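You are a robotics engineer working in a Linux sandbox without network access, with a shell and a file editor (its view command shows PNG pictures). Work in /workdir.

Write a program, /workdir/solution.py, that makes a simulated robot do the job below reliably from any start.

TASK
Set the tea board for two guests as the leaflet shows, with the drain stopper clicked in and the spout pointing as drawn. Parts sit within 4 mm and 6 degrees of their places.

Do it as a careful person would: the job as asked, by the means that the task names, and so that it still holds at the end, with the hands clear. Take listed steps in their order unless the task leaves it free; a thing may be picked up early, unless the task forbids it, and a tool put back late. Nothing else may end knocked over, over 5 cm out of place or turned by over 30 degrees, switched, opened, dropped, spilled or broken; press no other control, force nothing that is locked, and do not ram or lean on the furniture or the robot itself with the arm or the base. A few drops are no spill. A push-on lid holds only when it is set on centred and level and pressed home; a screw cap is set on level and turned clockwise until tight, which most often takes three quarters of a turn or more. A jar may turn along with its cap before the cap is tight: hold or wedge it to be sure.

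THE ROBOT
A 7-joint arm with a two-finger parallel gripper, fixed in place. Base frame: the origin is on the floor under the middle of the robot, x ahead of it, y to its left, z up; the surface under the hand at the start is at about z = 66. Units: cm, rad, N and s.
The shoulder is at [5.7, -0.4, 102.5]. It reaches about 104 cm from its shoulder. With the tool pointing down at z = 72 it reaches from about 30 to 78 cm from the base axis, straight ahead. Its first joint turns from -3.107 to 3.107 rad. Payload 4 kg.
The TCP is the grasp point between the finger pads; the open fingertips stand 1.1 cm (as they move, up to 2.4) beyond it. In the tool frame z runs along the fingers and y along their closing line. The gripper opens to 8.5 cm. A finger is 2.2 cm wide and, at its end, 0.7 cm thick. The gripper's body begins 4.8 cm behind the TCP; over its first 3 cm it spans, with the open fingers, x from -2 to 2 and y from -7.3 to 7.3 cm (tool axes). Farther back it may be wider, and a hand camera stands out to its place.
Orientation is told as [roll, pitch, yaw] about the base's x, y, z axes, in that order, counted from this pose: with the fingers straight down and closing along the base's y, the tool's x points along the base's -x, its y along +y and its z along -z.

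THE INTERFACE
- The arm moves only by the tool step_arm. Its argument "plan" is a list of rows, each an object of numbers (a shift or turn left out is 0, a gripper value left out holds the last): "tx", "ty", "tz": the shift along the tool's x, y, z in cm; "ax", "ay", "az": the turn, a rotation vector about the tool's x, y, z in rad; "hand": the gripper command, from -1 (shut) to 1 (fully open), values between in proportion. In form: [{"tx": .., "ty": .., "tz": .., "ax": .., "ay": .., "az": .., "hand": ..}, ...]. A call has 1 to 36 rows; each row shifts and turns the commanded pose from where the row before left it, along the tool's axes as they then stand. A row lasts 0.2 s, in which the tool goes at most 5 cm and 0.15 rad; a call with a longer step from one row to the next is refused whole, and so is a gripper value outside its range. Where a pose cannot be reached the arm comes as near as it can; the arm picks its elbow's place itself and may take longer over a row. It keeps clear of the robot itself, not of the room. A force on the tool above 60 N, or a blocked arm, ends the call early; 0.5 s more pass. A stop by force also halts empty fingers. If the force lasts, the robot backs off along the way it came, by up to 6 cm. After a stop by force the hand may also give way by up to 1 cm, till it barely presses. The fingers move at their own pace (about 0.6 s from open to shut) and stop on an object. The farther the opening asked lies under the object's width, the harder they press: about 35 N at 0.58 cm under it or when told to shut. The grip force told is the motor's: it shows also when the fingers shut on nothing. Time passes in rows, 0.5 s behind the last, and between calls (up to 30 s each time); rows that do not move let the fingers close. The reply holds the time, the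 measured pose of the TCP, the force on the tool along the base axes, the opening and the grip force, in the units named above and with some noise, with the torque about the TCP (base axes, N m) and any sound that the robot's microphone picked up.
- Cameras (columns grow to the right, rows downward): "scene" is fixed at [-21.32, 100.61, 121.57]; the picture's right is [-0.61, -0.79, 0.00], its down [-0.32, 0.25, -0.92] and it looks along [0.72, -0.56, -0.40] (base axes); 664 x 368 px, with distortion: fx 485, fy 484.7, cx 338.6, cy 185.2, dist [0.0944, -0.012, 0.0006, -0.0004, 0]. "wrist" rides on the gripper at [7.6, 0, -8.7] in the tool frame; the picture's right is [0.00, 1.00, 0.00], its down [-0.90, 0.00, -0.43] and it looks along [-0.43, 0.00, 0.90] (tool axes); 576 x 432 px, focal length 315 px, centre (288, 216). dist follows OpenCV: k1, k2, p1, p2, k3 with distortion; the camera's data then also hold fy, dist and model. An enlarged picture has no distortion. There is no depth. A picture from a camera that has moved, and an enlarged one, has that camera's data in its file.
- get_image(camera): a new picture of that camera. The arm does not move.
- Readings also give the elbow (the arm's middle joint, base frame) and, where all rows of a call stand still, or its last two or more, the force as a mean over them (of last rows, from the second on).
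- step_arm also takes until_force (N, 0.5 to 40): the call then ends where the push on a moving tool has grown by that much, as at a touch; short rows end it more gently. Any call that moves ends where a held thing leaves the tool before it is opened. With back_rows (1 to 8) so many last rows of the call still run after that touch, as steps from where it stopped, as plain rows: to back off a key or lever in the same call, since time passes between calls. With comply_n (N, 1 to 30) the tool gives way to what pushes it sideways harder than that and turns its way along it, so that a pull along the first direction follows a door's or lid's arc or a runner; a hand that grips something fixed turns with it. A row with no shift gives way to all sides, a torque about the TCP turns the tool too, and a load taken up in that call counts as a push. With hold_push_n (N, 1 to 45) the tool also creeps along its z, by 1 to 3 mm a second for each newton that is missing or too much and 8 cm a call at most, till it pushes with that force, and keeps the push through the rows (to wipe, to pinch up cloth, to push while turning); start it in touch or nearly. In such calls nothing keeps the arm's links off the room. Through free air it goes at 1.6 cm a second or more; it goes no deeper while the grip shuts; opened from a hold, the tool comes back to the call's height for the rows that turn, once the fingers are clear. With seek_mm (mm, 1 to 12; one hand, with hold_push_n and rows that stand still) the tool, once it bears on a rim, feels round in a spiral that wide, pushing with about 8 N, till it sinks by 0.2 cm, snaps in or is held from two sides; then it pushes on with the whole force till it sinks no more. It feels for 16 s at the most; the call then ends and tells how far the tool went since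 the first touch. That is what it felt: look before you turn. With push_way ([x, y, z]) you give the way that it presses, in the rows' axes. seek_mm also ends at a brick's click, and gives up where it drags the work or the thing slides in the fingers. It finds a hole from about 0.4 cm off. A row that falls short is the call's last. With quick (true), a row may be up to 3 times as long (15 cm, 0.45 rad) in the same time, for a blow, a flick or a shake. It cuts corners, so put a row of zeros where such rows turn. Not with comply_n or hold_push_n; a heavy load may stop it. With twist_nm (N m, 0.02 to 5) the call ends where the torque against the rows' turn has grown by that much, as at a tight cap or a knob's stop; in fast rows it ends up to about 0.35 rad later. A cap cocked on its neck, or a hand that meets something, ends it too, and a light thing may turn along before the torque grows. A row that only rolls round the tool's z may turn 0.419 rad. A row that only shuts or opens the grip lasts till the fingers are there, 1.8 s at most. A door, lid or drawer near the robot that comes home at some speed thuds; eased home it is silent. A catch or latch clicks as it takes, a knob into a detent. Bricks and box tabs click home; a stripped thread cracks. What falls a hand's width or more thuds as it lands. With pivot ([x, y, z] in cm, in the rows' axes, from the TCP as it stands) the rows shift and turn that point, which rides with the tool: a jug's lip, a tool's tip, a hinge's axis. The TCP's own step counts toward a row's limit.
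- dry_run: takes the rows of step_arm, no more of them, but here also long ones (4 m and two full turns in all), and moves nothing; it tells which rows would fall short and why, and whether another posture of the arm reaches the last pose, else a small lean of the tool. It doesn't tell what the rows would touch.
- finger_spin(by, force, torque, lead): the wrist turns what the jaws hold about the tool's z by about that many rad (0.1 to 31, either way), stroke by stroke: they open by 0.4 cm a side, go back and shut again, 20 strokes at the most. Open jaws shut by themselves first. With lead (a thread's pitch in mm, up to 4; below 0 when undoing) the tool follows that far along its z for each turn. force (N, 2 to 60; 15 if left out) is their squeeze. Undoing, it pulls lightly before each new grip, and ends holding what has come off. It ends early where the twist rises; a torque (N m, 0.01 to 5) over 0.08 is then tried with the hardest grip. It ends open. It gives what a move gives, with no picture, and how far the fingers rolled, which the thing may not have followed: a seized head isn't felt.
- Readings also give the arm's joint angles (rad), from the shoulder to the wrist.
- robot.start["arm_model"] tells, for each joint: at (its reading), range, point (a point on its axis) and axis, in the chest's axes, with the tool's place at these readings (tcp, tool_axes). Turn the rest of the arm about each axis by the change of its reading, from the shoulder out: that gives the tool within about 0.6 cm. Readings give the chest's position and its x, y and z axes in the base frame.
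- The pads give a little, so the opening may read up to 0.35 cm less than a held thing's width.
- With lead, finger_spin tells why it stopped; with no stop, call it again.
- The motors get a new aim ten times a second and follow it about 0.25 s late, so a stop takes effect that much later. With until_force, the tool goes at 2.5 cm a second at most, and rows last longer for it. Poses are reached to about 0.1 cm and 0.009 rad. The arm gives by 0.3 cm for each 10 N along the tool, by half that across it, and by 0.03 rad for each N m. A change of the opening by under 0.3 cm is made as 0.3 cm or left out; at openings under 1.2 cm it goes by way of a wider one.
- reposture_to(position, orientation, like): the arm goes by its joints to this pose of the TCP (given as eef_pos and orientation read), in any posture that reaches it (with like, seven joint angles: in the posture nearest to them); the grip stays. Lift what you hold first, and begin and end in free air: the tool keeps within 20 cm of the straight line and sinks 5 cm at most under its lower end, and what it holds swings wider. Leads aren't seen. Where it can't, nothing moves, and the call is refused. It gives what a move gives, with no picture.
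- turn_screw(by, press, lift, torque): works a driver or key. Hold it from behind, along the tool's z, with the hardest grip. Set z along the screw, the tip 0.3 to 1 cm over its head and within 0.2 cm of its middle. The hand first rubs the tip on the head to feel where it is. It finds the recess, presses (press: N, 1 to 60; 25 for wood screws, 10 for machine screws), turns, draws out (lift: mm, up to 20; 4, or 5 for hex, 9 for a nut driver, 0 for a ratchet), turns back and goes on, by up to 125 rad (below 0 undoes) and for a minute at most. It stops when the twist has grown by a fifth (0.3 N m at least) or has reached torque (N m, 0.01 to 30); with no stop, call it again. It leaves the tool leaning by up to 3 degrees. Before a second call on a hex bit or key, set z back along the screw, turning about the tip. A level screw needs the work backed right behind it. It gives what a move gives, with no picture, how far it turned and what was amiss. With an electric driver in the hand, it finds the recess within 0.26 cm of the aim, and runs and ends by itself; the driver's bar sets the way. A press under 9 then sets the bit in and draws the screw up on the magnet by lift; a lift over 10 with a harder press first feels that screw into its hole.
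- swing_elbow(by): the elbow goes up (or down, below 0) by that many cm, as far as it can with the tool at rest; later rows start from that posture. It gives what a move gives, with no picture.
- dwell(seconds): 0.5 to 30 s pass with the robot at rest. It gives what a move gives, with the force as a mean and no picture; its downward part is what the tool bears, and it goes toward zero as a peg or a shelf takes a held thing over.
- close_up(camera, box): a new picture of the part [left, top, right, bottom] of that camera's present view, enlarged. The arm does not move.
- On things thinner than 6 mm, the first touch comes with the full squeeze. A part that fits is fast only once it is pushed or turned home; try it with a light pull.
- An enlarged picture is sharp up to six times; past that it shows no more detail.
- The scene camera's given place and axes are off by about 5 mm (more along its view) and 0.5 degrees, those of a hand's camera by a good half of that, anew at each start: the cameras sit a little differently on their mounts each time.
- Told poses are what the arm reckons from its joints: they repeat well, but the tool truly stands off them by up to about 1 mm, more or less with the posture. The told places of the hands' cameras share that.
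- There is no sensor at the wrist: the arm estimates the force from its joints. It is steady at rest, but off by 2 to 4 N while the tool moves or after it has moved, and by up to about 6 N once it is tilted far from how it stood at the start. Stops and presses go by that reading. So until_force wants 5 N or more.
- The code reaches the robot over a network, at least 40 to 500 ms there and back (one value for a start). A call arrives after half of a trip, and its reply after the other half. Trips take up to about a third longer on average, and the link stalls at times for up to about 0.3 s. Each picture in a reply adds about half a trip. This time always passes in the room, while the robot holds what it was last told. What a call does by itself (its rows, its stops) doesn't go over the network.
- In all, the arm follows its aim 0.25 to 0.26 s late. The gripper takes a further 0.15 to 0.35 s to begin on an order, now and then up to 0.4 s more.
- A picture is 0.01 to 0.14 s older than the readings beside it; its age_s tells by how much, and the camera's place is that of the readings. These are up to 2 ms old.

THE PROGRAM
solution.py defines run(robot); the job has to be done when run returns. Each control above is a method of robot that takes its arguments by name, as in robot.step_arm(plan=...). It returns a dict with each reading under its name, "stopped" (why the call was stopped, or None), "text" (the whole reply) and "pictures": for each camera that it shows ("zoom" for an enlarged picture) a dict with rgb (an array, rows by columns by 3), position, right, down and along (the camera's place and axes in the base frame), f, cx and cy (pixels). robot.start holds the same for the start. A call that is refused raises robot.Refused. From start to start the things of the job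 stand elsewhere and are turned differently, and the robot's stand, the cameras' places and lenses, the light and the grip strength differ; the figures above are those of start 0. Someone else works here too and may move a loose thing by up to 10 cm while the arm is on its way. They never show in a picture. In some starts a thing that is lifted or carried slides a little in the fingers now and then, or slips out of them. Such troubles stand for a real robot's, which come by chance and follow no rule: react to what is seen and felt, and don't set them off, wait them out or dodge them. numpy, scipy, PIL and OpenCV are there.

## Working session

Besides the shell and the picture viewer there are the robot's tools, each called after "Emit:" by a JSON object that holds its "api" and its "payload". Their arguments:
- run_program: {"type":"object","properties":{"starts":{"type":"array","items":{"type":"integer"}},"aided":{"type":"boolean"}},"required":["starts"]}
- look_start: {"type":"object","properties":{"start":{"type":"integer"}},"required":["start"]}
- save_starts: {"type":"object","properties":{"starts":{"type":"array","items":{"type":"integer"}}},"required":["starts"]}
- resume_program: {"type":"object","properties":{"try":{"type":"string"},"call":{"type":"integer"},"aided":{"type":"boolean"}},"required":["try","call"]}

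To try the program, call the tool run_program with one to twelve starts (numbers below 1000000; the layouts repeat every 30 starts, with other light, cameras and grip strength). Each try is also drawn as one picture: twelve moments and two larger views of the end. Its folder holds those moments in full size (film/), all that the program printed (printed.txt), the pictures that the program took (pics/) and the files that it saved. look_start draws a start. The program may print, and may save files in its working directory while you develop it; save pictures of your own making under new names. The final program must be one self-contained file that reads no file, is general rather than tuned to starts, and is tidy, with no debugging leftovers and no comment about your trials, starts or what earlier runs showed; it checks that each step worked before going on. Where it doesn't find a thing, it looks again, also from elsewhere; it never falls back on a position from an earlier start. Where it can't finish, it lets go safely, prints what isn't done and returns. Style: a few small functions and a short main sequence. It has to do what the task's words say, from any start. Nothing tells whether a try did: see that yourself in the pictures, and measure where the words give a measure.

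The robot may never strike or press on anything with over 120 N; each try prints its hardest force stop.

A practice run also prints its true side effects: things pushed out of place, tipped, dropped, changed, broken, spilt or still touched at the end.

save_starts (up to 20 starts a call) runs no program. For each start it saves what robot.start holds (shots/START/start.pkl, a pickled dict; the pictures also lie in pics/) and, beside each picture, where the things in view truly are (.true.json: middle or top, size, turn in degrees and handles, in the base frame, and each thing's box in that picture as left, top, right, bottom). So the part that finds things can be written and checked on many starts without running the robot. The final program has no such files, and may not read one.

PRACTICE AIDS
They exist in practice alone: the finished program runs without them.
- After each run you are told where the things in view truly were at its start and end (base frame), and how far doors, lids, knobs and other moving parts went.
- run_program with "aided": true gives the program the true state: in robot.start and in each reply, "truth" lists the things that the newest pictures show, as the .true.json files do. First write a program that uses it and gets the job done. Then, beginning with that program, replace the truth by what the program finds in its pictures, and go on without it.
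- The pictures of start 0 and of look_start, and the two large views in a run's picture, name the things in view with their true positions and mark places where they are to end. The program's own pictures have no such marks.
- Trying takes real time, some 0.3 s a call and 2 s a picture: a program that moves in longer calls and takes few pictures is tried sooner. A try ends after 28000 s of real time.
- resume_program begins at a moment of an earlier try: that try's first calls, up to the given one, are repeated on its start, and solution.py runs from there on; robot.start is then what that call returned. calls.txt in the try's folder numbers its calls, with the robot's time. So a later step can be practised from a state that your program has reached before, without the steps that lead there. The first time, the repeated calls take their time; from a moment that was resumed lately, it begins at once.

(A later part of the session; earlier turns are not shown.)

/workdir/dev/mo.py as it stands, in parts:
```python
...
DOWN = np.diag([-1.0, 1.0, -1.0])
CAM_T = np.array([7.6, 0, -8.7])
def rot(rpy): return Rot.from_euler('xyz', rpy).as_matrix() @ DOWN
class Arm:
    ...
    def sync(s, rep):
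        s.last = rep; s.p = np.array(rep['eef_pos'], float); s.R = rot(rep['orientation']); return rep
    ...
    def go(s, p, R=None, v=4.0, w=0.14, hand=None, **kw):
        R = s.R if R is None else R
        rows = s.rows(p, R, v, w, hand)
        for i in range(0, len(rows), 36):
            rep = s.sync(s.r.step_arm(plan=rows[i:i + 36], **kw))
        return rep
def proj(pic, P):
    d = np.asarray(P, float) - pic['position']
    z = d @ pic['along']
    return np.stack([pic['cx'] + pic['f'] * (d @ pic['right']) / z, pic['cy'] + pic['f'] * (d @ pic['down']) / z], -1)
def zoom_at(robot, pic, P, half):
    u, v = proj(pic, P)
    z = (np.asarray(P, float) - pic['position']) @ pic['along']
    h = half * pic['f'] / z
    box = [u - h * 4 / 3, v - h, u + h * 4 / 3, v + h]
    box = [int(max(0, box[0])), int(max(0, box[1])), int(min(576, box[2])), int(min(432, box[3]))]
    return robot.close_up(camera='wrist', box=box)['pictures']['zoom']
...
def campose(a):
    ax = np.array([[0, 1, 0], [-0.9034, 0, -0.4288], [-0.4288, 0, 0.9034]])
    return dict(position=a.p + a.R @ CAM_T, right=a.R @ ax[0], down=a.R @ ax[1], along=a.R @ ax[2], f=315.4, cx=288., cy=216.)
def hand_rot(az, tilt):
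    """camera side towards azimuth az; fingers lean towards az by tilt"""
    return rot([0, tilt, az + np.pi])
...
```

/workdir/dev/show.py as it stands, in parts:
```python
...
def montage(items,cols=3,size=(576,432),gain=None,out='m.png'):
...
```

Emit:
{"api": "run_program", "payload": {"starts": [0]}}

```text
start 0: the program ran to its end; ended at 103 s after 43 calls; force stops 0; side effects: none; picture: runs/007_start0/film.png
truly, at the start (base frame, cm): draining tea board middle [60.5, 42.0, 68.7], turned -90.0 degrees; bamboo grate middle [58.3, 70.4, 67.4], turned 176.0 degrees; twin coaster middle [67.6, 16.1, 66.6], turned -103.0 degrees; tall aroma cup middle [41.4, 47.5, 68.6], turned -140.0 degrees; wide tasting cup middle [41.3, 40.0, 67.5], turned 54.0 degrees; bamboo grate middle [77.9, -2.7, 67.4], turned -169.0 degrees; twin coaster middle [79.2, 20.4, 66.6], turned 100.0 degrees; tall aroma cup middle [45.1, 61.7, 68.6], turned 37.0 degrees; wide tasting cup middle [41.9, 32.2, 67.5], turned 97.0 degrees; clay teapot middle [57.8, 17.4, 68.5], turned -85.0 degrees; clay teapot lid middle [49.8, 21.4, 67.4], turned -82.0 degrees; sharing pitcher middle [63.2, 4.0, 69.3], turned -95.0 degrees; leaf sieve middle [55.3, 3.7, 67.3], turned -95.0 degrees; clay tortoise middle [57.6, -3.5, 67.3], turned -92.0 degrees; drain stopper middle [49.1, 9.4, 66.9], turned -76.0 degrees
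truly, at the end (base frame, cm): draining tea board middle [60.5, 42.0, 68.7], turned -90.0 degrees; bamboo grate middle [58.3, 70.4, 67.4], turned 176.0 degrees; twin coaster middle [67.6, 16.1, 66.6], turned -103.0 degrees; tall aroma cup middle [41.4, 47.5, 68.6], turned -140.0 degrees; wide tasting cup middle [41.3, 40.0, 67.5], turned 54.0 degrees; bamboo grate middle [77.9, -2.7, 67.4], turned -169.0 degrees; twin coaster middle [79.2, 20.4, 66.6], turned 100.0 degrees; tall aroma cup middle [45.1, 61.7, 68.6], turned 37.0 degrees; wide tasting cup middle [41.9, 32.2, 67.5], turned 97.0 degrees; clay teapot middle [57.8, 17.4, 68.5], turned -85.0 degrees; clay teapot lid middle [49.8, 21.4, 67.4], turned -82.0 degrees; sharing pitcher middle [63.2, 4.0, 69.3], turned -95.0 degrees; leaf sieve middle [55.3, 3.7, 67.3], turned -95.0 degrees; clay tortoise middle [57.6, -3.5, 67.3], turned -92.0 degrees; drain stopper middle [49.1, 9.4, 66.9], turned -76.0 degrees
5, 1.147, 0.459, 2.307, -0.375, -1.052, -0.567] [29.61, 30.42, 119.49] 8.53 [-4.0, 0.8, -3.3] None 45.2
touch [66.08, -6.93, 67.18] [0.004, 0.0, 2.941] [-0.15, 1.138, -0.073, 1.215, 0.098, 0.792, -0.15] [43.69, -6.32, 120.1] 8.53 [-2.9, -1.7, -0.8] stopped in row 28: the force on the tool changed by as much as was asked; the commanded pose now lies on the row's line, as far along as the tool got 58.8
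dw [66.09, -6.92, 67.18] [0.004, 0.0, 2.941] [-0.15, 1.138, -0.072, 1.215, 0.098, 0.792, -0.15] [43.69, -6.2, 120.1] 8.53 [-2.7, -1.7, -1.0] None 60.9
touch [65.96, -7.04, 67.96] [0.002, -0.002, 2.941] [-0.145, 1.122, -0.056, 1.22, 0.072, 0.803, -0.129] [43.39, -6.0, 120.81] 6.0 [-2.4, -1.5, -0.9] stopped in row 23: the force on the tool changed by as much as was asked; the commanded pose now lies on the row's line, as far along as the tool got 72.6
dw [65.99, -7.05, 67.97] [0.002, 0.0, 2.941] [-0.145, 1.122, -0.054, 1.22, 0.072, 0.801, -0.131] [43.39, -6.0, 120.81] 6.0 [-2.0, -1.4, -1.6] None 74.6
touch [66.04, -7.01, 68.44] [0.0, 0.003, 2.943] [-0.138, 1.112, -0.04, 1.225, 0.051, 0.801, -0.115] [43.29, -5.7, 121.08] 2.99 [-2.7, -1.9, -1.0] stopped in row 21: the force on the tool changed by as much as was asked; the commanded pose now lies on the row's line, as far along as the tool got 86.1
dw [66.06, -7.01, 68.44] [0.0, 0.005, 2.943] [-0.138, 1.112, -0.04, 1.227, 0.051, 0.799, -0.115] [43.31, -5.71, 121.2] 2.99 [-2.4, -1.9, -1.3] None 88.1
touch [66.06, -6.94, 68.47] [-0.003, -0.002, 2.941] [-0.134, 1.114, -0.03, 1.218, 0.031, 0.812, -0.101] [43.3, -5.59, 121.1] 0.0 [-3.9, -0.2, -1.0] stopped in row 21: the force on the tool changed by as much as was asked; the commanded pose now lies on the row's line, as far along as the tool got 99.5
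dw [66.06, -6.94, 68.47] [-0.003, -0.002, 2.941] [-0.134, 1.114, -0.03, 1.22, 0.031, 0.81, -0.101] [43.3, -5.59, 121.1] 0.0 [-3.7, -0.2, -1.7] None 101.5
clock: 99.5
eef_pos: [66.06, -6.94, 68.47]
orientation: [-0.003, -0.002, 2.941]
force: [-3.9, -0.2, -1.0]
ft_torque: [0.09, -0.47, 0.1]
gripper_width: 0.0
finger_force: 27.1
joint angles: [-0.134, 1.114, -0.03, 1.218, 0.031, 0.812, -0.101]
elbow: [43.3, -5.59, 121.1]
joints allow a turn about the tool's z of: [3.491, -3.665]
chest position: [-0.01, 0.01, 102.47]
chest axes: [[1.0, 0.0, 0.0], [0.0, 1.0, 0.0], [0.0, 0.0, 1.0]]
stopped in row 21: the force on the tool changed by as much as was asked; the commanded pose now lies on the row's line, as far along as the tool got
```

```bash
cd /workdir; head -30 runs/007_start0/printed.txt | cut -c1-260; python3 - <<'E'
import pickle,numpy as np,cv2,sys
sys.path.insert(0,'dev')
from mo import *; from show import montage
d=pickle.load(open('runs/007_start0/views.pkl','rb'))
items=[]
def rect(pic,o,ex,ey,xr,yr,s):
    X,Y=np.meshgrid(np.arange(xr[0],xr[1],1/s),np.arange(yr[1],yr[0],-1/s))
    uv=proj(pic,o+X[...,None]*ex+Y[...,None]*ey).astype('float32')-0.5
    im=cv2.remap(pic['rgb'],uv[...,0],uv[...,1],1)
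    im=(255*np.clip(im/110.,0,1)**0.6).astype('uint8')
    for x in range(int(xr[0]),int(xr[1]),2):
        for y in range(int(yr[0]),int(yr[1]),2):
            cv2.circle(im,(int((x-xr[0])*s),int((yr[1]-y)*s)),1 if x and y else 2,(255,0,0),-1)
    return im
az=d['az']; ex=np.array([-np.sin(az),np.cos(az),0])
items.append(('side',rect(d['side'],d['P'],ex,np.array([0,0,1.]),(-14,14),(-4,24),16)))
for k in ('open','h0.2','h-0.4'): items.append((k,rect(d[k],d['P'],ex,np.array([0,0,1.]),(-8,8),(-4,12),28)))
montage(items,4,(448,448),1,'m1.png')
montage([(k,d[k]['rgb']) for k in ('grate','board','board2','board3','coaster','coaster2')])
E
```

```text
rep [40.03, 40.01, 92.01] [0.002, 0.003, -2.34] [0.866, 0.613, 0.002, 1.417, 0.0, 1.107, -0.063] [22.11, 18.09, 136.92] 8.53 [0.3, -1.1, -2.0] None 8.4
clock: 8.4
eef_pos: [40.03, 40.01, 92.01]
orientation: [0.002, 0.003, -2.34]
force: [0.3, -1.1, -2.0]
ft_torque: [-0.03, 0.05, 0.28]
gripper_width: 8.53
finger_force: 0.1
joint angles: [0.866, 0.613, 0.002, 1.417, 0.0, 1.107, -0.063]
elbow: [22.11, 18.09, 136.92]
chest position: [-0.01, 0.01, 102.47]
chest axes: [[1.0, 0.0, 0.0], [0.0, 1.0, 0.0], [0.0, 0.0, 1.0]]
a [24.98, 54.97, 91.97] [0.0, -0.007, -2.353] [1.229, 0.749, -0.012, 1.157, 0.005, 1.241, -0.45] [16.09, 26.81, 133.28] 8.53 [-1.4, 0.0, -2.2] None 10.7
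a [25.0, 55.06, 91.98] [0.006, 0.002, -0.77] [1.058, 0.777, -0.37, 1.161, 0.272, 1.244, 0.958] [20.89, 25.19, 132.7] 8.53 [-1.9, -0.2, -0.7] None 15.0
h [24.99, 55.08, 92.01] [0.007, 0.002, -0.772] [1.058, 0.775, -0.368, 1.161, 0.271, 1.244, 0.955] [20.89, 25.19, 132.7] 5.13 [-1.8, -0.2, -0.8] None 17.9
h [24.99, 55.08, 92.02] [0.007, 0.002, -0.772] [1.058, 0.775, -0.368, 1.161, 0.271, 1.244, 0.955] [20.89, 25.19, 132.7] 2.52 [-1.9, -0.2, -0.8] None 20.9
h [24.99, 55.08, 92.02] [0.007, 0.002, -0.772] [1.058, 0.775, -0.368, 1.161, 0.271, 1.244, 0.955] [20.89, 25.19, 132.7] 8.53 [-1.8, -0.2, -0.8] None 24.2
b [44.94, 44.88, 91.98] [-0.002, 0.002, -2.251] [0.84, 0.777, -0.026, 1.105, 0.017, 1.258, 0.026] [26.11, 21.61, 132.52] 8.53 [-2.1, -2.0, -3.3] None 27.4
g [53.76, 64.38, 80.21] [0.003, 0.736, -2.21] [0.932, 1.028, -0.002, 1.276, 0.037, 0.101, -0.037] [27.9, 28.59, 124.22] 8.53 [-3.8, -1.8, -1.1] None 29.8
g [57.94, 40.14, 95.9] [-0.004, 0.447, -2.534] [0.714, 0.6, 0.079, 1.41, -0.042, 0.684, -0.023] [24.4, 15.19, 137.19] 8.53 [-3.5, 1.2, -0.8] None 33.2
g [49.54, 34.63, 84.86] [-0.005, 1.04, -2.552] [0.834, 0.796, 0.134, 2.381, -0.086, -1.058, -0.117] [26.6, 21.98, 131.89] 8.53 [-4.3, 1.6, -1.0] None 37.9
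g [64.59, 15.43, 79.9] [0.002, 0.445, -2.943] [0.276, 0.752, 0.005, 1.758, 0.159, 0.188, -0.223] [33.8, 7.28, 133.21] 8.53 [-3.5, 0.4, -1.2] None 42.0
g [57.75, 16.13, 75.87] [0.005, 1.04, -3.135] [0.925, 1.147, 0.459, 2.307, -0.375, -1.052, -0.567] [29.61, 30.42, 119.49] 8.53 [-4.0, 0.8, -3.3] None 45.2
touch [66.08, -6.93, 67.18] [0.004, 0.0, 2.941] [-0.15, 1.138, -0.073, 1.215, 0.098, 0.792, -0.15] [43.69, -6.32, 120.1] 8.53 [-2.9, -1.7, -0.8] stopped in row 28: the force on the tool changed by as much as was asked; the commanded pose now lies on the row's 
dw [66.09, -6.92, 67.18] [0.004, 0.0, 2.941] [-0.15, 1.138, -0.072, 1.215, 0.098, 0.792, -0.15] [43.69, -6.2, 120.1] 8.53 [-2.7, -1.7, -1.0] None 60.9
touch [65.96, -7.04, 67.96] [0.002, -0.002, 2.941] [-0.145, 1.122, -0.056, 1.22, 0.072, 0.803, -0.129] [43.39, -6.0, 120.81] 6.0 [-2.4, -1.5, -0.9] stopped in row 23: the force on the tool changed by as much as was asked; the commanded pose now lies on the row
dw [65.99, -7.05, 67.97] [0.002, 0.0, 2.941] [-0.145, 1.122, -0.054, 1.22, 0.072, 0.801, -0.131] [43.39, -6.0, 120.81] 6.0 [-2.0, -1.4, -1.6] None 74.6
touch [66.04, -7.01, 68.44] [0.0, 0.003, 2.943] [-0.138, 1.112, -0.04, 1.225, 0.051, 0.801, -0.115] [43.29, -5.7, 121.08] 2.99 [-2.7, -1.9, -1.0] stopped in row 21: the force on the tool changed by as much as was asked; the commanded pose now lies on the row's
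dw [66.06, -7.01, 68.44] [0.0, 0.005, 2.943] [-0.138, 1.112, -0.04, 1.227, 0.051, 0.799, -0.115] [43.31, -5.71, 121.2] 2.99 [-2.4, -1.9, -1.3] None 88.1
touch [66.06, -6.94, 68.47] [-0.003, -0.002, 2.941] [-0.134, 1.114, -0.03, 1.218, 0.031, 0.812, -0.101] [43.3, -5.59, 121.1] 0.0 [-3.9, -0.2, -1.0] stopped in row 21: the force on the tool changed by as much as was asked; the commanded pose now lies on the row
```

View /workdir/m1.png

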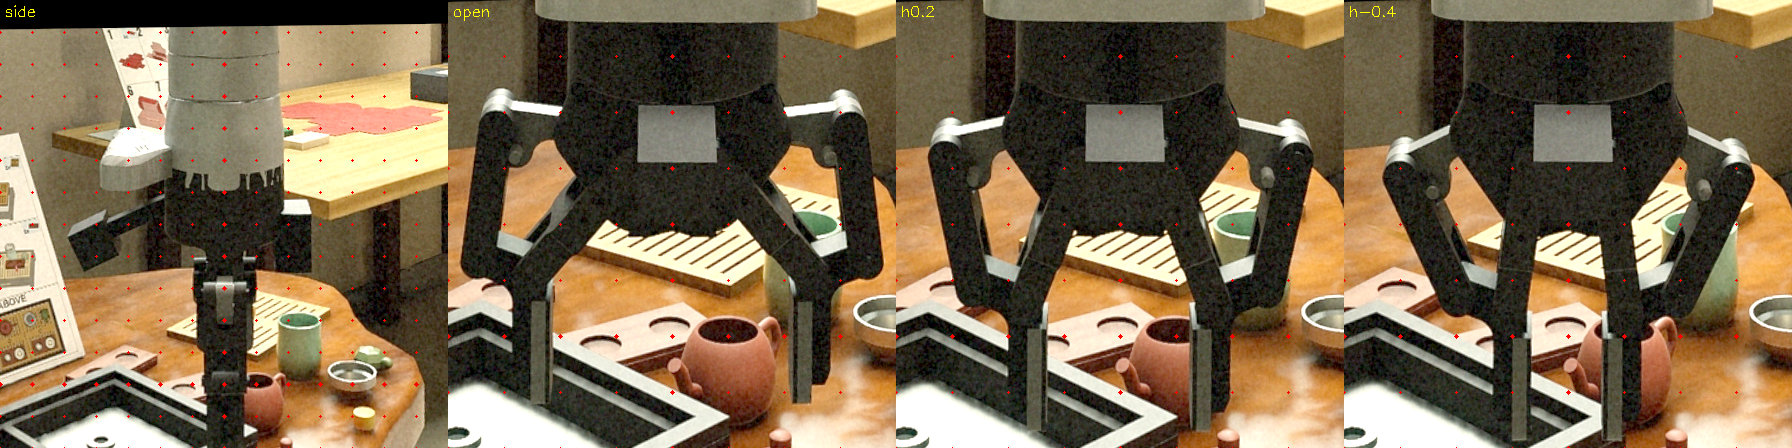

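View /workdir/m.png

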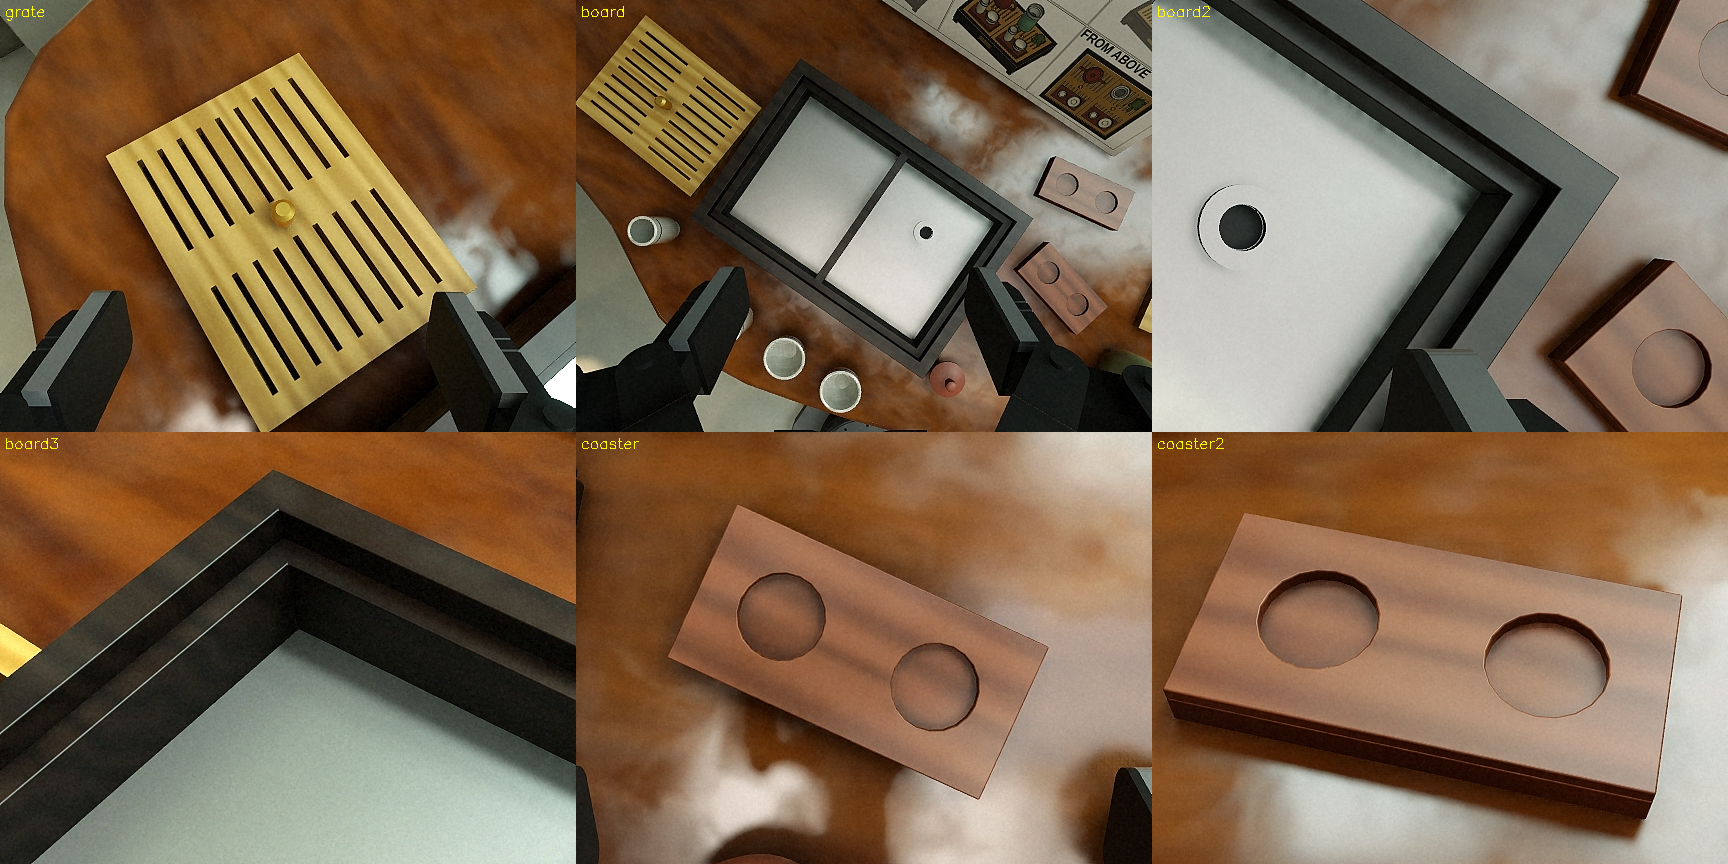

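```bash
cd /workdir; cat > dev/meas.py <<'E'
import pickle,numpy as np,cv2,sys
sys.path.insert(0,'dev')
from mo import *; from show import montage
from scipy.optimize import least_squares
from scipy.ndimage import map_coordinates
def circle(x,y,z,r,n=48):
    a=np.linspace(0,2*np.pi,n,endpoint=False)
    return np.c_[x+r*np.cos(a),y+r*np.sin(a),z+0*a],np.c_[-np.sin(a),np.cos(a),0*a]
def seg(a,b,n=20):
    a=np.array(a,float);b=np.array(b,float);t=(np.arange(n)+.5)/n
    return a+t[:,None]*(b-a),np.tile((b-a)/np.linalg.norm(b-a),(n,1))
def cat(*c): return np.vstack([x[0] for x in c]),np.vstack([x[1] for x in c])
def rect(w,h,z,n=20,x=0,y=0):
    c=[(x-w/2,y-h/2,z),(x+w/2,y-h/2,z),(x+w/2,y+h/2,z),(x-w/2,y+h/2,z)]
    return cat(*[seg(c[i],c[(i+1)%4],n) for i in range(4)])
def fix(pic,m):
    # mount correction in camera axes
    A=np.array([pic['right'],pic['down'],pic['along']]).T
    u,_,vt=np.linalg.svd(A);A=u@vt
    B=A@Rot.from_rotvec(m[3:]).as_matrix()
    return dict(pic,position=pic['position']+A@m[:3],right=B[:,0],down=B[:,1],along=B[:,2])
def place(c,x,y,z,yaw):
    R=Rot.from_euler('z',yaw).as_matrix()
    return c[0]@R.T+[x,y,z],c[1]@R.T
def match(pic,P,T,rng_cm):
    if 'L' not in pic: pic['L']=cv2.GaussianBlur(np.log(pic['rgb'].astype('float32')+12),(0,0),1.0)
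    uv=proj(pic,P);t=proj(pic,P+0.01*T)-uv;t/=np.linalg.norm(t,axis=1)[:,None];n=np.c_[t[:,1],-t[:,0]]
    sc=pic['f']/np.median((P-pic['position'])@pic['along']); r=max(2.5,rng_cm*sc)
    s=np.arange(-r-1,r+1.01,0.5)
    prof=0
    for k in (-2,0,2):
        q=uv[:,None]+s[None,:,None]*n[:,None]+k*t[:,None]-0.5
        prof=prof+cv2.remap(pic['L'],q[...,0].astype('float32'),q[...,1].astype('float32'),1,borderMode=cv2.BORDER_REPLICATE)/3
    g=np.linalg.norm(prof[:,2:]-prof[:,:-2],axis=2); s=s[1:-1]
    i=np.argmax((g*np.exp(-0.5*(s/r)**2))[:,1:-1],1)+1; k=np.arange(len(i))
    a,b,c=g[k,i-1],g[k,i],g[k,i+1]
    off=s[i]+0.5*np.clip(0.5*(a-c)/np.minimum(a-2*b+c,-1e-6),-1,1)
    h,w=pic['rgb'].shape[:2]
    ok=(b>0.035)&(b>=a)&(b>=c)&(uv[:,0]>4)&(uv[:,1]>4)&(uv[:,0]<w-4)&(uv[:,1]<h-4)
    return uv+off[:,None]*n,n,ok,sc
def solve(views,par,free,ranges=(0.4,0.3,0.2,0.12,0.08,0.08),prior=None):
    """views: list of (pic, fn(par)->(P,T))"""
    par=dict(par)
    def M(p): return np.array([p['m%d'%i] for i in range(6)])
    for rg in ranges:
        ms=[]
        for pic,fn in views:
            q=fix(pic,M(par)); ms.append(match(q,*fn(par),rg)); pic['L']=q['L']
        x0=np.array([par[k] for k in free])
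        def res(x):
            p=dict(par,**dict(zip(free,x)))
            return np.concatenate([(((proj(fix(pic,M(p)),fn(p)[0])-t)*n).sum(1)/sc)[ok] for (pic,fn),(t,n,ok,sc) in zip(views,ms)]+[(x-x0)*0.02])
        r=least_squares(res,x0,loss='cauchy',f_scale=rg/5)
        par.update(zip(free,r.x))
    print('med',np.median(abs(r.fun)).round(4),{k:round(float(par[k]),4 if k[0]=='m' else 3) for k in free})
    return par
def draw(views,par):
    m=np.array([par['m%d'%i] for i in range(6)]);out=[]
    for pic,fn in views:
        im=np.clip(255*(pic['rgb']/np.percentile(pic['rgb'],99))**0.7,0,255).astype('uint8').copy()
        for u,v in proj(fix(pic,m),fn(par)[0]):
            if abs(u)<2000 and abs(v)<2000: cv2.circle(im,(int(u),int(v)),1,(255,0,255),-1)
        out.append(('',im))
    return out
E
cat > dev/m_board.py <<'E'
from meas import *
d=pickle.load(open('runs/006_start0/views.pkl','rb')); e=pickle.load(open('runs/007_start0/views.pkl','rb'))
par={'m%d'%i:0. for i in range(6)}
# stage 1: mount from round things with known places + board outline
def B(p): return place(rect(32,22,5.5,40),60.5,42,66,-np.pi/2)
def C(x,y,z,k): return lambda p: circle(x,y,z,p[k])
par.update(rt=1.65,rw=2.5,rs=2.85,rst=1.18)
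V=[(e['board'],B),(e['board2'],B),(e['board3'],B),(d['drain side2'],B),(d['draining tea board top'],B),
 (d['leaf sieve top'],C(55.3,3.7,68.7,'rs')),(d['wide tasting cup top'],C(41.3,40,69.1,'rw'))]
par=solve(V,par,['m%d'%i for i in range(6)]+['rs','rw'],(0.8,0.6,0.4,0.3,0.2,0.1))
def tri(k,uvs):
    A=0;b=0
    for pic,(u,v) in zip(k,uvs):
        q=fix(pic,np.array([par['m%d'%i] for i in range(6)]))
        r=q['along']+q['right']*(u-q['cx'])/q['f']+q['down']*(v-q['cy'])/q['f'];r/=np.linalg.norm(r)
        N=np.eye(3)-np.outer(r,r);A=A+N;b=b+N@q['position']
    return np.linalg.solve(A,b)
c=tri([d['drain top'],d['drain side'],e['board2']],[(281,214),(271,222),(90,228)]);print(c)
par.update(dx=42-c[1],dy=c[0]-60.5,dz=c[2]-66,r1=0.8,r2=1.6,iw=29.2,ih=19.2,lw=27.6,lh=17.6,lz=4.7,fz=1.8,rb=1.0,bx=60.5,by=42,byaw=-np.pi/2)
def B(p): return place(cat(rect(32,22,5.5,40),rect(p['iw'],p['ih'],5.5,40),rect(p['lw'],p['lh'],p['lz'],40),seg((p['rb']/2,-8,p['lz']),(p['rb']/2,8,p['lz'])),seg((-p['rb']/2,-8,p['lz']),(-p['rb']/2,8,p['lz'])),circle(p['dx'],p['dy'],p['dz'],p['r1']),circle(p['dx'],p['dy'],p['dz'],p['r2'])),p['bx'],p['by'],66,p['byaw'])
V=[(x,B) for x in (e['board'],e['board2'],e['board3'],d['drain side2'],d['drain side'],d['drain top'],e['drain3'],d['draining tea board top'])]+V[-2:]
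par=solve(V,par,['m%d'%i for i in range(6)]+'dx dy dz r1 r2 iw ih lw lh lz rb'.split(),(0.3,0.3,0.2,0.2,0.1,0.1))
pickle.dump(par,open('par.pkl','wb'))
montage(draw(V[:6],par),gain=1)
E
PYTHONPATH=dev python3 dev/m_board.py
```

```text
Traceback (most recent call last):
  File "/workdir/dev/m_board.py", line 1, in <module>
    from meas import *
  File "/workdir/dev/meas.py", line 1, in <module>
    import pickle,numpy as np,cv2,sys
ModuleNotFoundError: No module named 'cv2'
```

View /workdir/m.png

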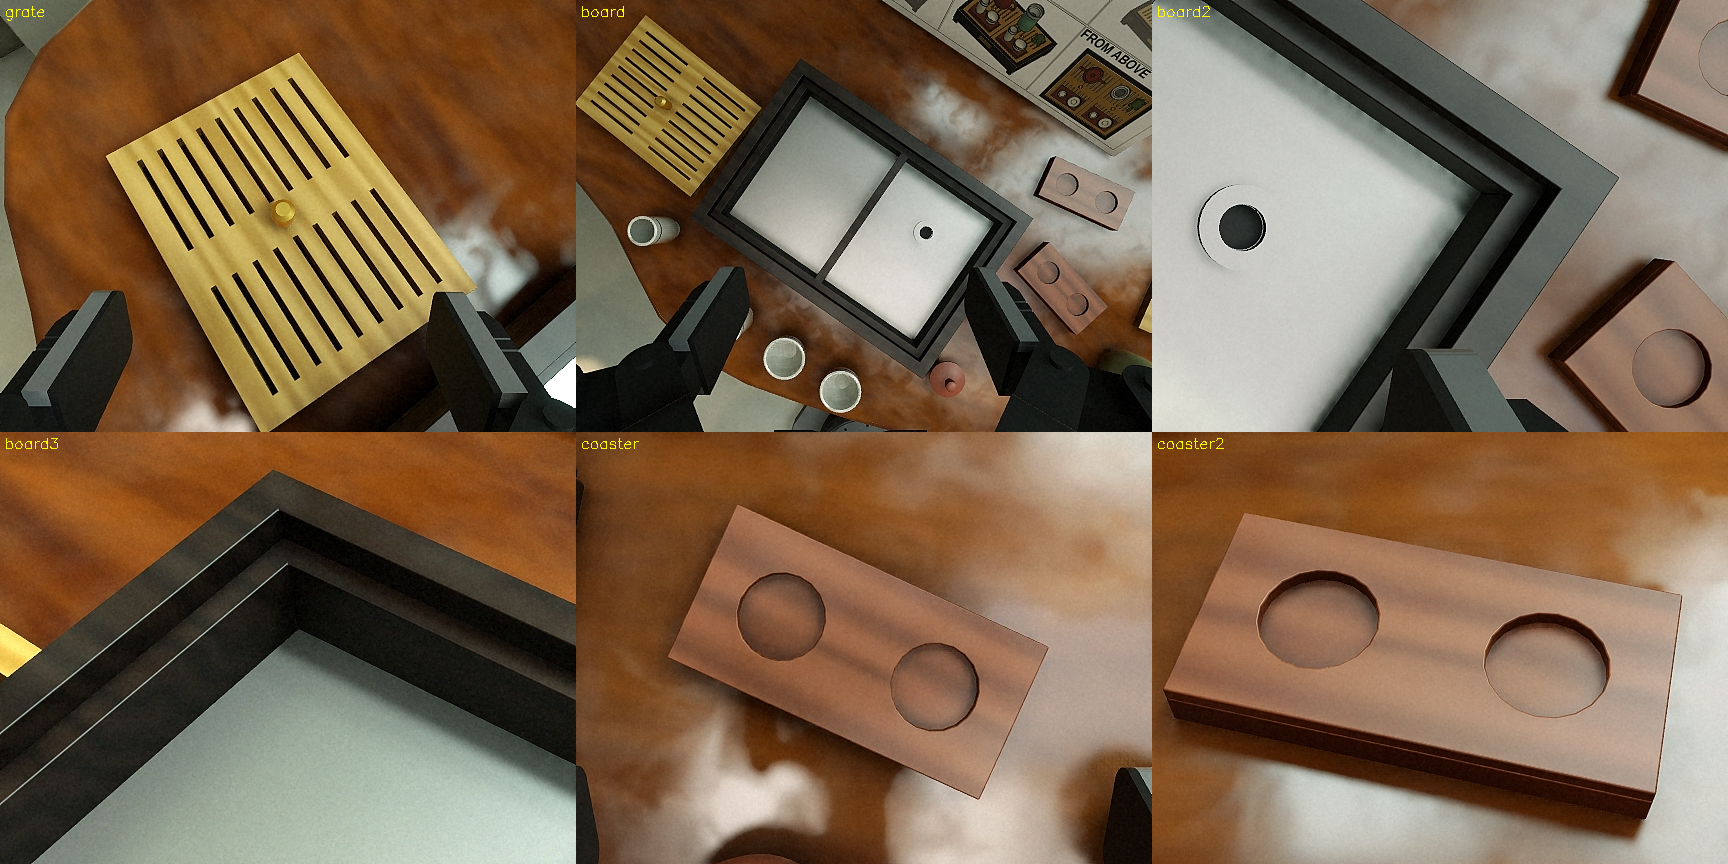

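```bash
cd /workdir; echo $PYTHONPATH; python3 -c "import cv2,scipy,numpy;print(cv2.__version__,scipy.__version__,numpy.__version__)"; python3 dev/m_board.py
```

```text
4.12.0 1.16.1 2.3.5
med 0.0286 {'m0': 0.0649, 'm1': -0.1298, 'm2': -0.0738, 'm3': -0.0017, 'm4': 0.0063, 'm5': -0.0071, 'rs': 2.701, 'rw': 2.354}
[63.43331956 34.4922911  68.44135639]
med 0.0214 {'m0': 0.4034, 'm1': 0.0778, 'm2': -0.0436, 'm3': 0.0031, 'm4': -0.0024, 'm5': -0.0101, 'dx': 7.442, 'dy': 2.959, 'dz': 2.634, 'r1': 0.8, 'r2': 1.49, 'iw': 29.226, 'ih': 19.179, 'lw': 27.573, 'lh': 17.608, 'lz': 4.513, 'rb': 0.98}
```

View /workdir/m.png

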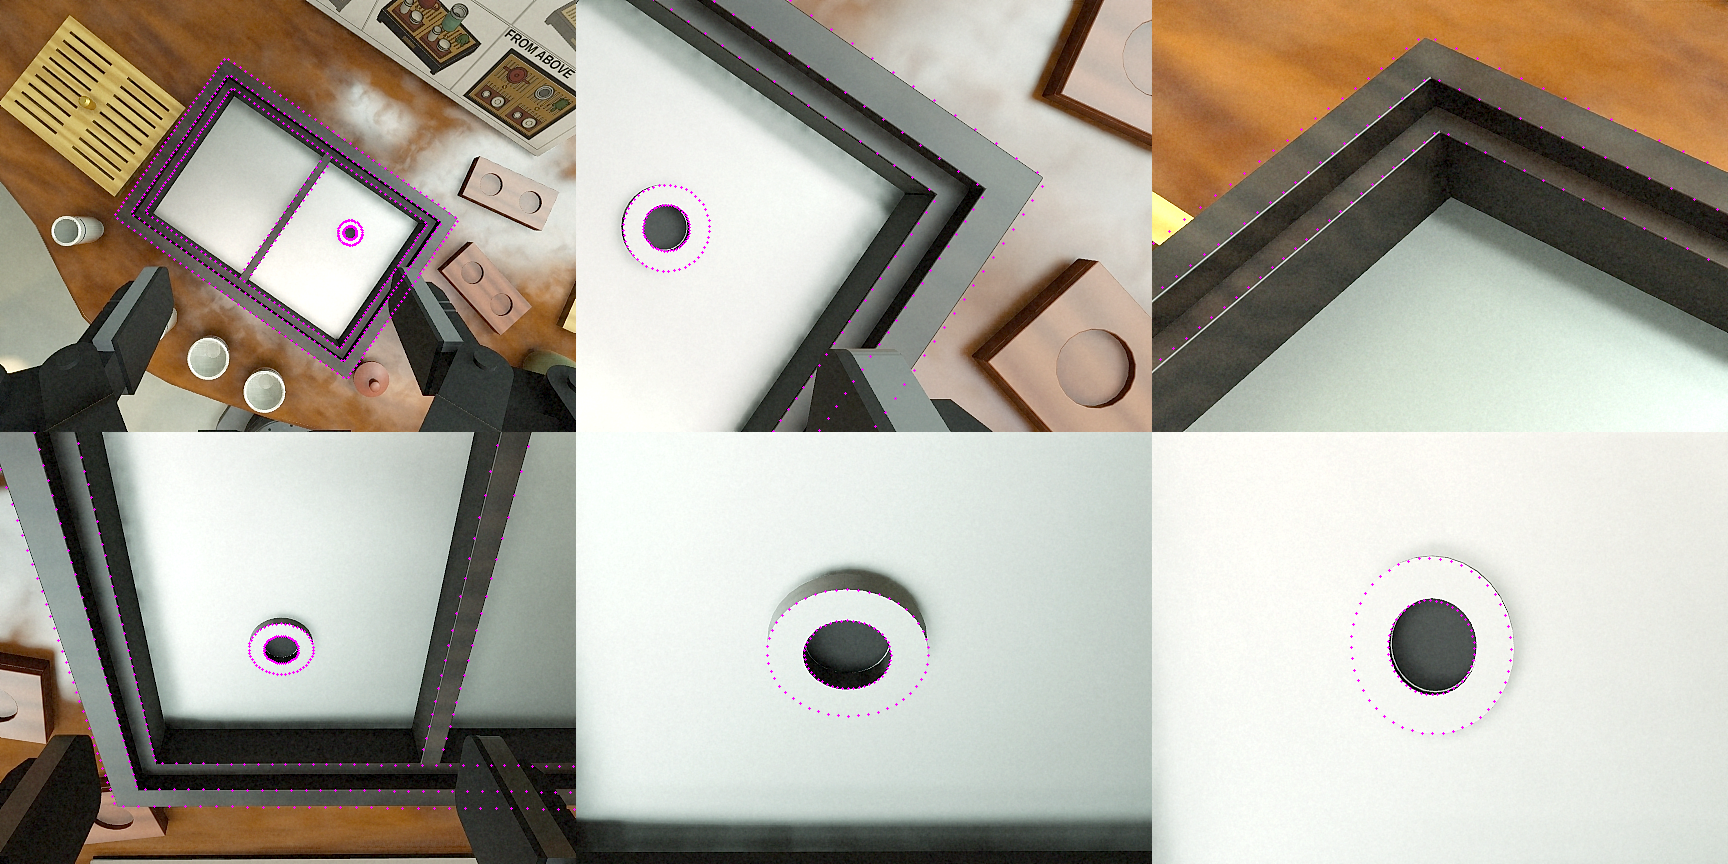

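```bash
cd /workdir; cat dev/mo.py > solution.py; cat >> solution.py <<'E'
import pickle,time
def st(n,rep): print(n,rep['eef_pos'],rep['orientation'],rep['joint angles'],rep['stopped'],rep['clock'],round(time.time()%1000))
def rp(a,p,R,like=None):
    o=Rot.from_matrix(R@DOWN).as_euler('xyz')
    kw={'like':like} if like else {}
    st('rp',a.sync(a.r.reposture_to(position=[float(x) for x in p],orientation=[float(x) for x in o],**kw)))
def side(a,P,dist,elev,yaw,up=14):
    d = np.array([np.cos(elev) * np.cos(yaw), np.cos(elev) * np.sin(yaw), -np.sin(elev)])
    R = rot([0, -(np.pi / 2 - elev - 0.443), yaw]); p=np.asarray(P) - d * dist - R @ CAM_T
    rp(a,p+[0,0,up],R); st('s',a.go(p,R))
def run(robot):
    a=Arm(robot); out={}
    side(a,[43,58,68],20,0.2,1.35+0.5)
    out['tall side']=zoom_at(robot,campose(a),[45.1,61.7,68.6],3.5)
    a.go(a.p+[0,0,16])
    side(a,[42,32,68],20,0.15,1.2)
    out['wide side']=zoom_at(robot,campose(a),[41.9,32.2,67.5],3.2)
    a.go(a.p+[0,0,20])
    side(a,[77.9,-2.7,67],24,0.15,0.9)
    out['grate side']=zoom_at(robot,campose(a),[77.9,-2.7,67.4],2.5)
    out['grate side2']=zoom_at(robot,campose(a),[72,-10,67],5)
    a.go(a.p+[0,0,24])
    rp(a,[50,35,96],hand_rot(0.6,0),[0.6,0.6,0,1.5,0,1.1,0])
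    for k,(p,az,t) in enumerate([([58,42,93],0.0,0.2),([62,40,93],1.57,0.2),([52,38,92],3.0,-0.1),([58,36,92],-1.3,0.1)]):
        st('b',a.go(p,hand_rot(az if az>-1 else az,t))) if k<3 else rp(a,p,hand_rot(az,t),[0.6,0.6,0,1.5,0,1.1,-1.9])
        out['b%d'%k]=robot.get_image(camera='wrist')['pictures']['wrist']
        for j,(x,y) in enumerate([(9,13),(9,-13),(-9,13),(-9,-13),(3,-7.5)]):
            try: out['b%d_%d'%(k,j)]=zoom_at(robot,campose(a),[60.5+x,42+y,70],5)
            except Exception as e: print(e)
    st('x',a.go([70,-2,84],hand_rot(0,0.2)))
    out['grate top']=zoom_at(robot,campose(a),[77.9,-2.7,67],9)
    pickle.dump(out,open('views.pkl','wb'))
E
```

```text
(no output)
```

Emit:
{"api": "run_program", "payload": {"starts": [0]}}

```text
start 0: the program ran to its end; ended at 85 s after 44 calls; force stops 0; side effects: none; picture: runs/008_start0/film.png
truly, at the start (base frame, cm): draining tea board middle [60.5, 42.0, 68.7], turned -90.0 degrees; bamboo grate middle [58.3, 70.4, 67.4], turned 176.0 degrees; twin coaster middle [67.6, 16.1, 66.6], turned -103.0 degrees; tall aroma cup middle [41.4, 47.5, 68.6], turned -140.0 degrees; wide tasting cup middle [41.3, 40.0, 67.5], turned 54.0 degrees; bamboo grate middle [77.9, -2.7, 67.4], turned -169.0 degrees; twin coaster middle [79.2, 20.4, 66.6], turned 100.0 degrees; tall aroma cup middle [45.1, 61.7, 68.6], turned 37.0 degrees; wide tasting cup middle [41.9, 32.2, 67.5], turned 97.0 degrees; clay teapot middle [57.8, 17.4, 68.5], turned -85.0 degrees; clay teapot lid middle [49.8, 21.4, 67.4], turned -82.0 degrees; sharing pitcher middle [63.2, 4.0, 69.3], turned -95.0 degrees; leaf sieve middle [55.3, 3.7, 67.3], turned -95.0 degrees; clay tortoise middle [57.6, -3.5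, 67.3], turned -92.0 degrees; drain stopper middle [49.1, 9.4, 66.9], turned -76.0 degrees
truly, at the end (base frame, cm): draining tea board middle [60.5, 42.0, 68.7], turned -90.0 degrees; bamboo grate middle [58.3, 70.4, 67.4], turned 176.0 degrees; twin coaster middle [67.6, 16.1, 66.6], turned -103.0 degrees; tall aroma cup middle [41.4, 47.5, 68.6], turned -140.0 degrees; wide tasting cup middle [41.3, 40.0, 67.5], turned 54.0 degrees; bamboo grate middle [77.9, -2.7, 67.4], turned -169.0 degrees; twin coaster middle [79.2, 20.4, 66.6], turned 100.0 degrees; tall aroma cup middle [45.1, 61.7, 68.6], turned 37.0 degrees; wide tasting cup middle [41.9, 32.2, 67.5], turned 97.0 degrees; clay teapot middle [57.8, 17.4, 68.5], turned -85.0 degrees; clay teapot lid middle [49.8, 21.4, 67.4], turned -82.0 degrees; sharing pitcher middle [63.2, 4.0, 69.3], turned -95.0 degrees; leaf sieve middle [55.3, 3.7, 67.3], turned -95.0 degrees; clay tortoise middle [57.6, -3.5, 67.3], turned -92.0 degrees; drain stopper middle [49.1, 9.4, 66.9], turned -76.0 degrees
rp [45.21, 50.17, 86.85] [0.004, -0.931, 1.848] [0.478, 0.888, -0.066, 1.543, -1.22, 0.92, -0.908] None 10.9 430
s [45.44, 50.33, 73.22] [-0.014, -0.907, 1.857] [0.454, 1.15, -0.124, 1.503, -1.333, 0.791, -0.648] None 12.7 431
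rp [38.96, 24.26, 86.45] [0.002, -0.976, 1.201] [-0.525, 0.866, -0.763, 2.529, -2.414, 0.564, 0.565] None 20.9 434
s [38.95, 24.26, 72.4] [0.0, -0.981, 1.197] [-0.398, 1.342, -0.485, 2.438, -2.433, 0.838, 0.953] None 23.0 435
rp [70.23, -12.35, 86.01] [-0.004, -0.98, 0.902] [-0.654, 1.011, -0.115, 1.332, -1.08, 1.059, -0.951] None 31.0 438
s [70.32, -12.35, 72.08] [-0.002, -0.979, 0.904] [-0.667, 1.278, -0.143, 1.257, -1.131, 0.969, -0.757] None 32.9 439
rp [49.97, 35.0, 95.98] [-0.003, 0.002, -2.545] [0.817, 0.668, 0.286, 1.194, -0.187, 1.302, 0.058] None 41.5 444
b [58.03, 42.01, 92.96] [0.01, 0.199, -3.138] [0.929, 0.873, 0.461, 0.948, -0.236, 1.223, -0.581] None 43.5 444
b [61.97, 40.0, 92.99] [0.002, 0.204, -1.571] [0.534, 0.946, -0.021, 0.747, -0.161, 1.342, 1.054] None 51.6 450
b [51.93, 38.03, 92.1] [0.002, -0.098, -0.14] [0.623, 0.745, -0.206, 1.187, 0.234, 1.168, 2.143] None 59.7 455
rp [58.0, 35.99, 91.97] [0.001, 0.096, 1.846] [0.792, 0.927, 0.405, 0.84, -0.23, 1.449, -1.798] None 76.7 464
x [69.92, -1.97, 84.2] [0.003, 0.202, -3.142] [-0.037, 0.826, -0.003, 1.297, -0.002, 0.815, 0.037] None 84.5 470
```

```bash
cd /workdir; cat > dev/m_side.py <<'E'
from meas import *
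d=pickle.load(open('runs/006_start0/views.pkl','rb')); d.update(pickle.load(open('runs/008_start0/views.pkl','rb')))
items=[]
for k,c,h in [('clay teapot side',(57.8,17.4),4),('clay teapot lid side',(49.8,21.4),2.5),('sharing pitcher side',(63.2,4),4),('leaf sieve side',(55.3,3.7),3.2),('drain stopper side',(49.1,9.4),1.5),('tall side',(45.1,61.7),3),('wide side',(41.9,32.2),3),('grate side',(77.9,-2.7),2)]:
    pic=d[k]; o=np.array([*c,66.]); v=o-pic['position']; el=np.degrees(np.arctan2(-v[2],np.hypot(*v[:2]))); ex=np.array([v[1],-v[0],0]); ex/=np.linalg.norm(ex)
    s=220/h
    X,Y=np.meshgrid(np.arange(440)/s-h,2*h-0.5-np.arange(440)/s)
    uv=proj(pic,o+X[...,None]*ex+Y[...,None]*[0,0,1]).astype('float32')-0.5
    im=cv2.remap(pic['rgb'],uv[...,0],uv[...,1],1); im=(255*np.clip(im/np.percentile(im,99),0,1)**0.6).astype('uint8')
    for x in np.arange(-4,4.1,.5):
        for y in np.arange(0,8,.5):
            cv2.circle(im,(int((x+h)*s),int((2*h-0.5-y)*s)),2 if x%1==0 and y%1==0 else 1,(0,0,255) if x and y else (255,0,0),-1)
    items.append((k+' el %.0f s %.0f'%(el,s),im))
montage(items,4,(440,440),1)
E
python3 dev/m_side.py
```

```text
(no output)
```

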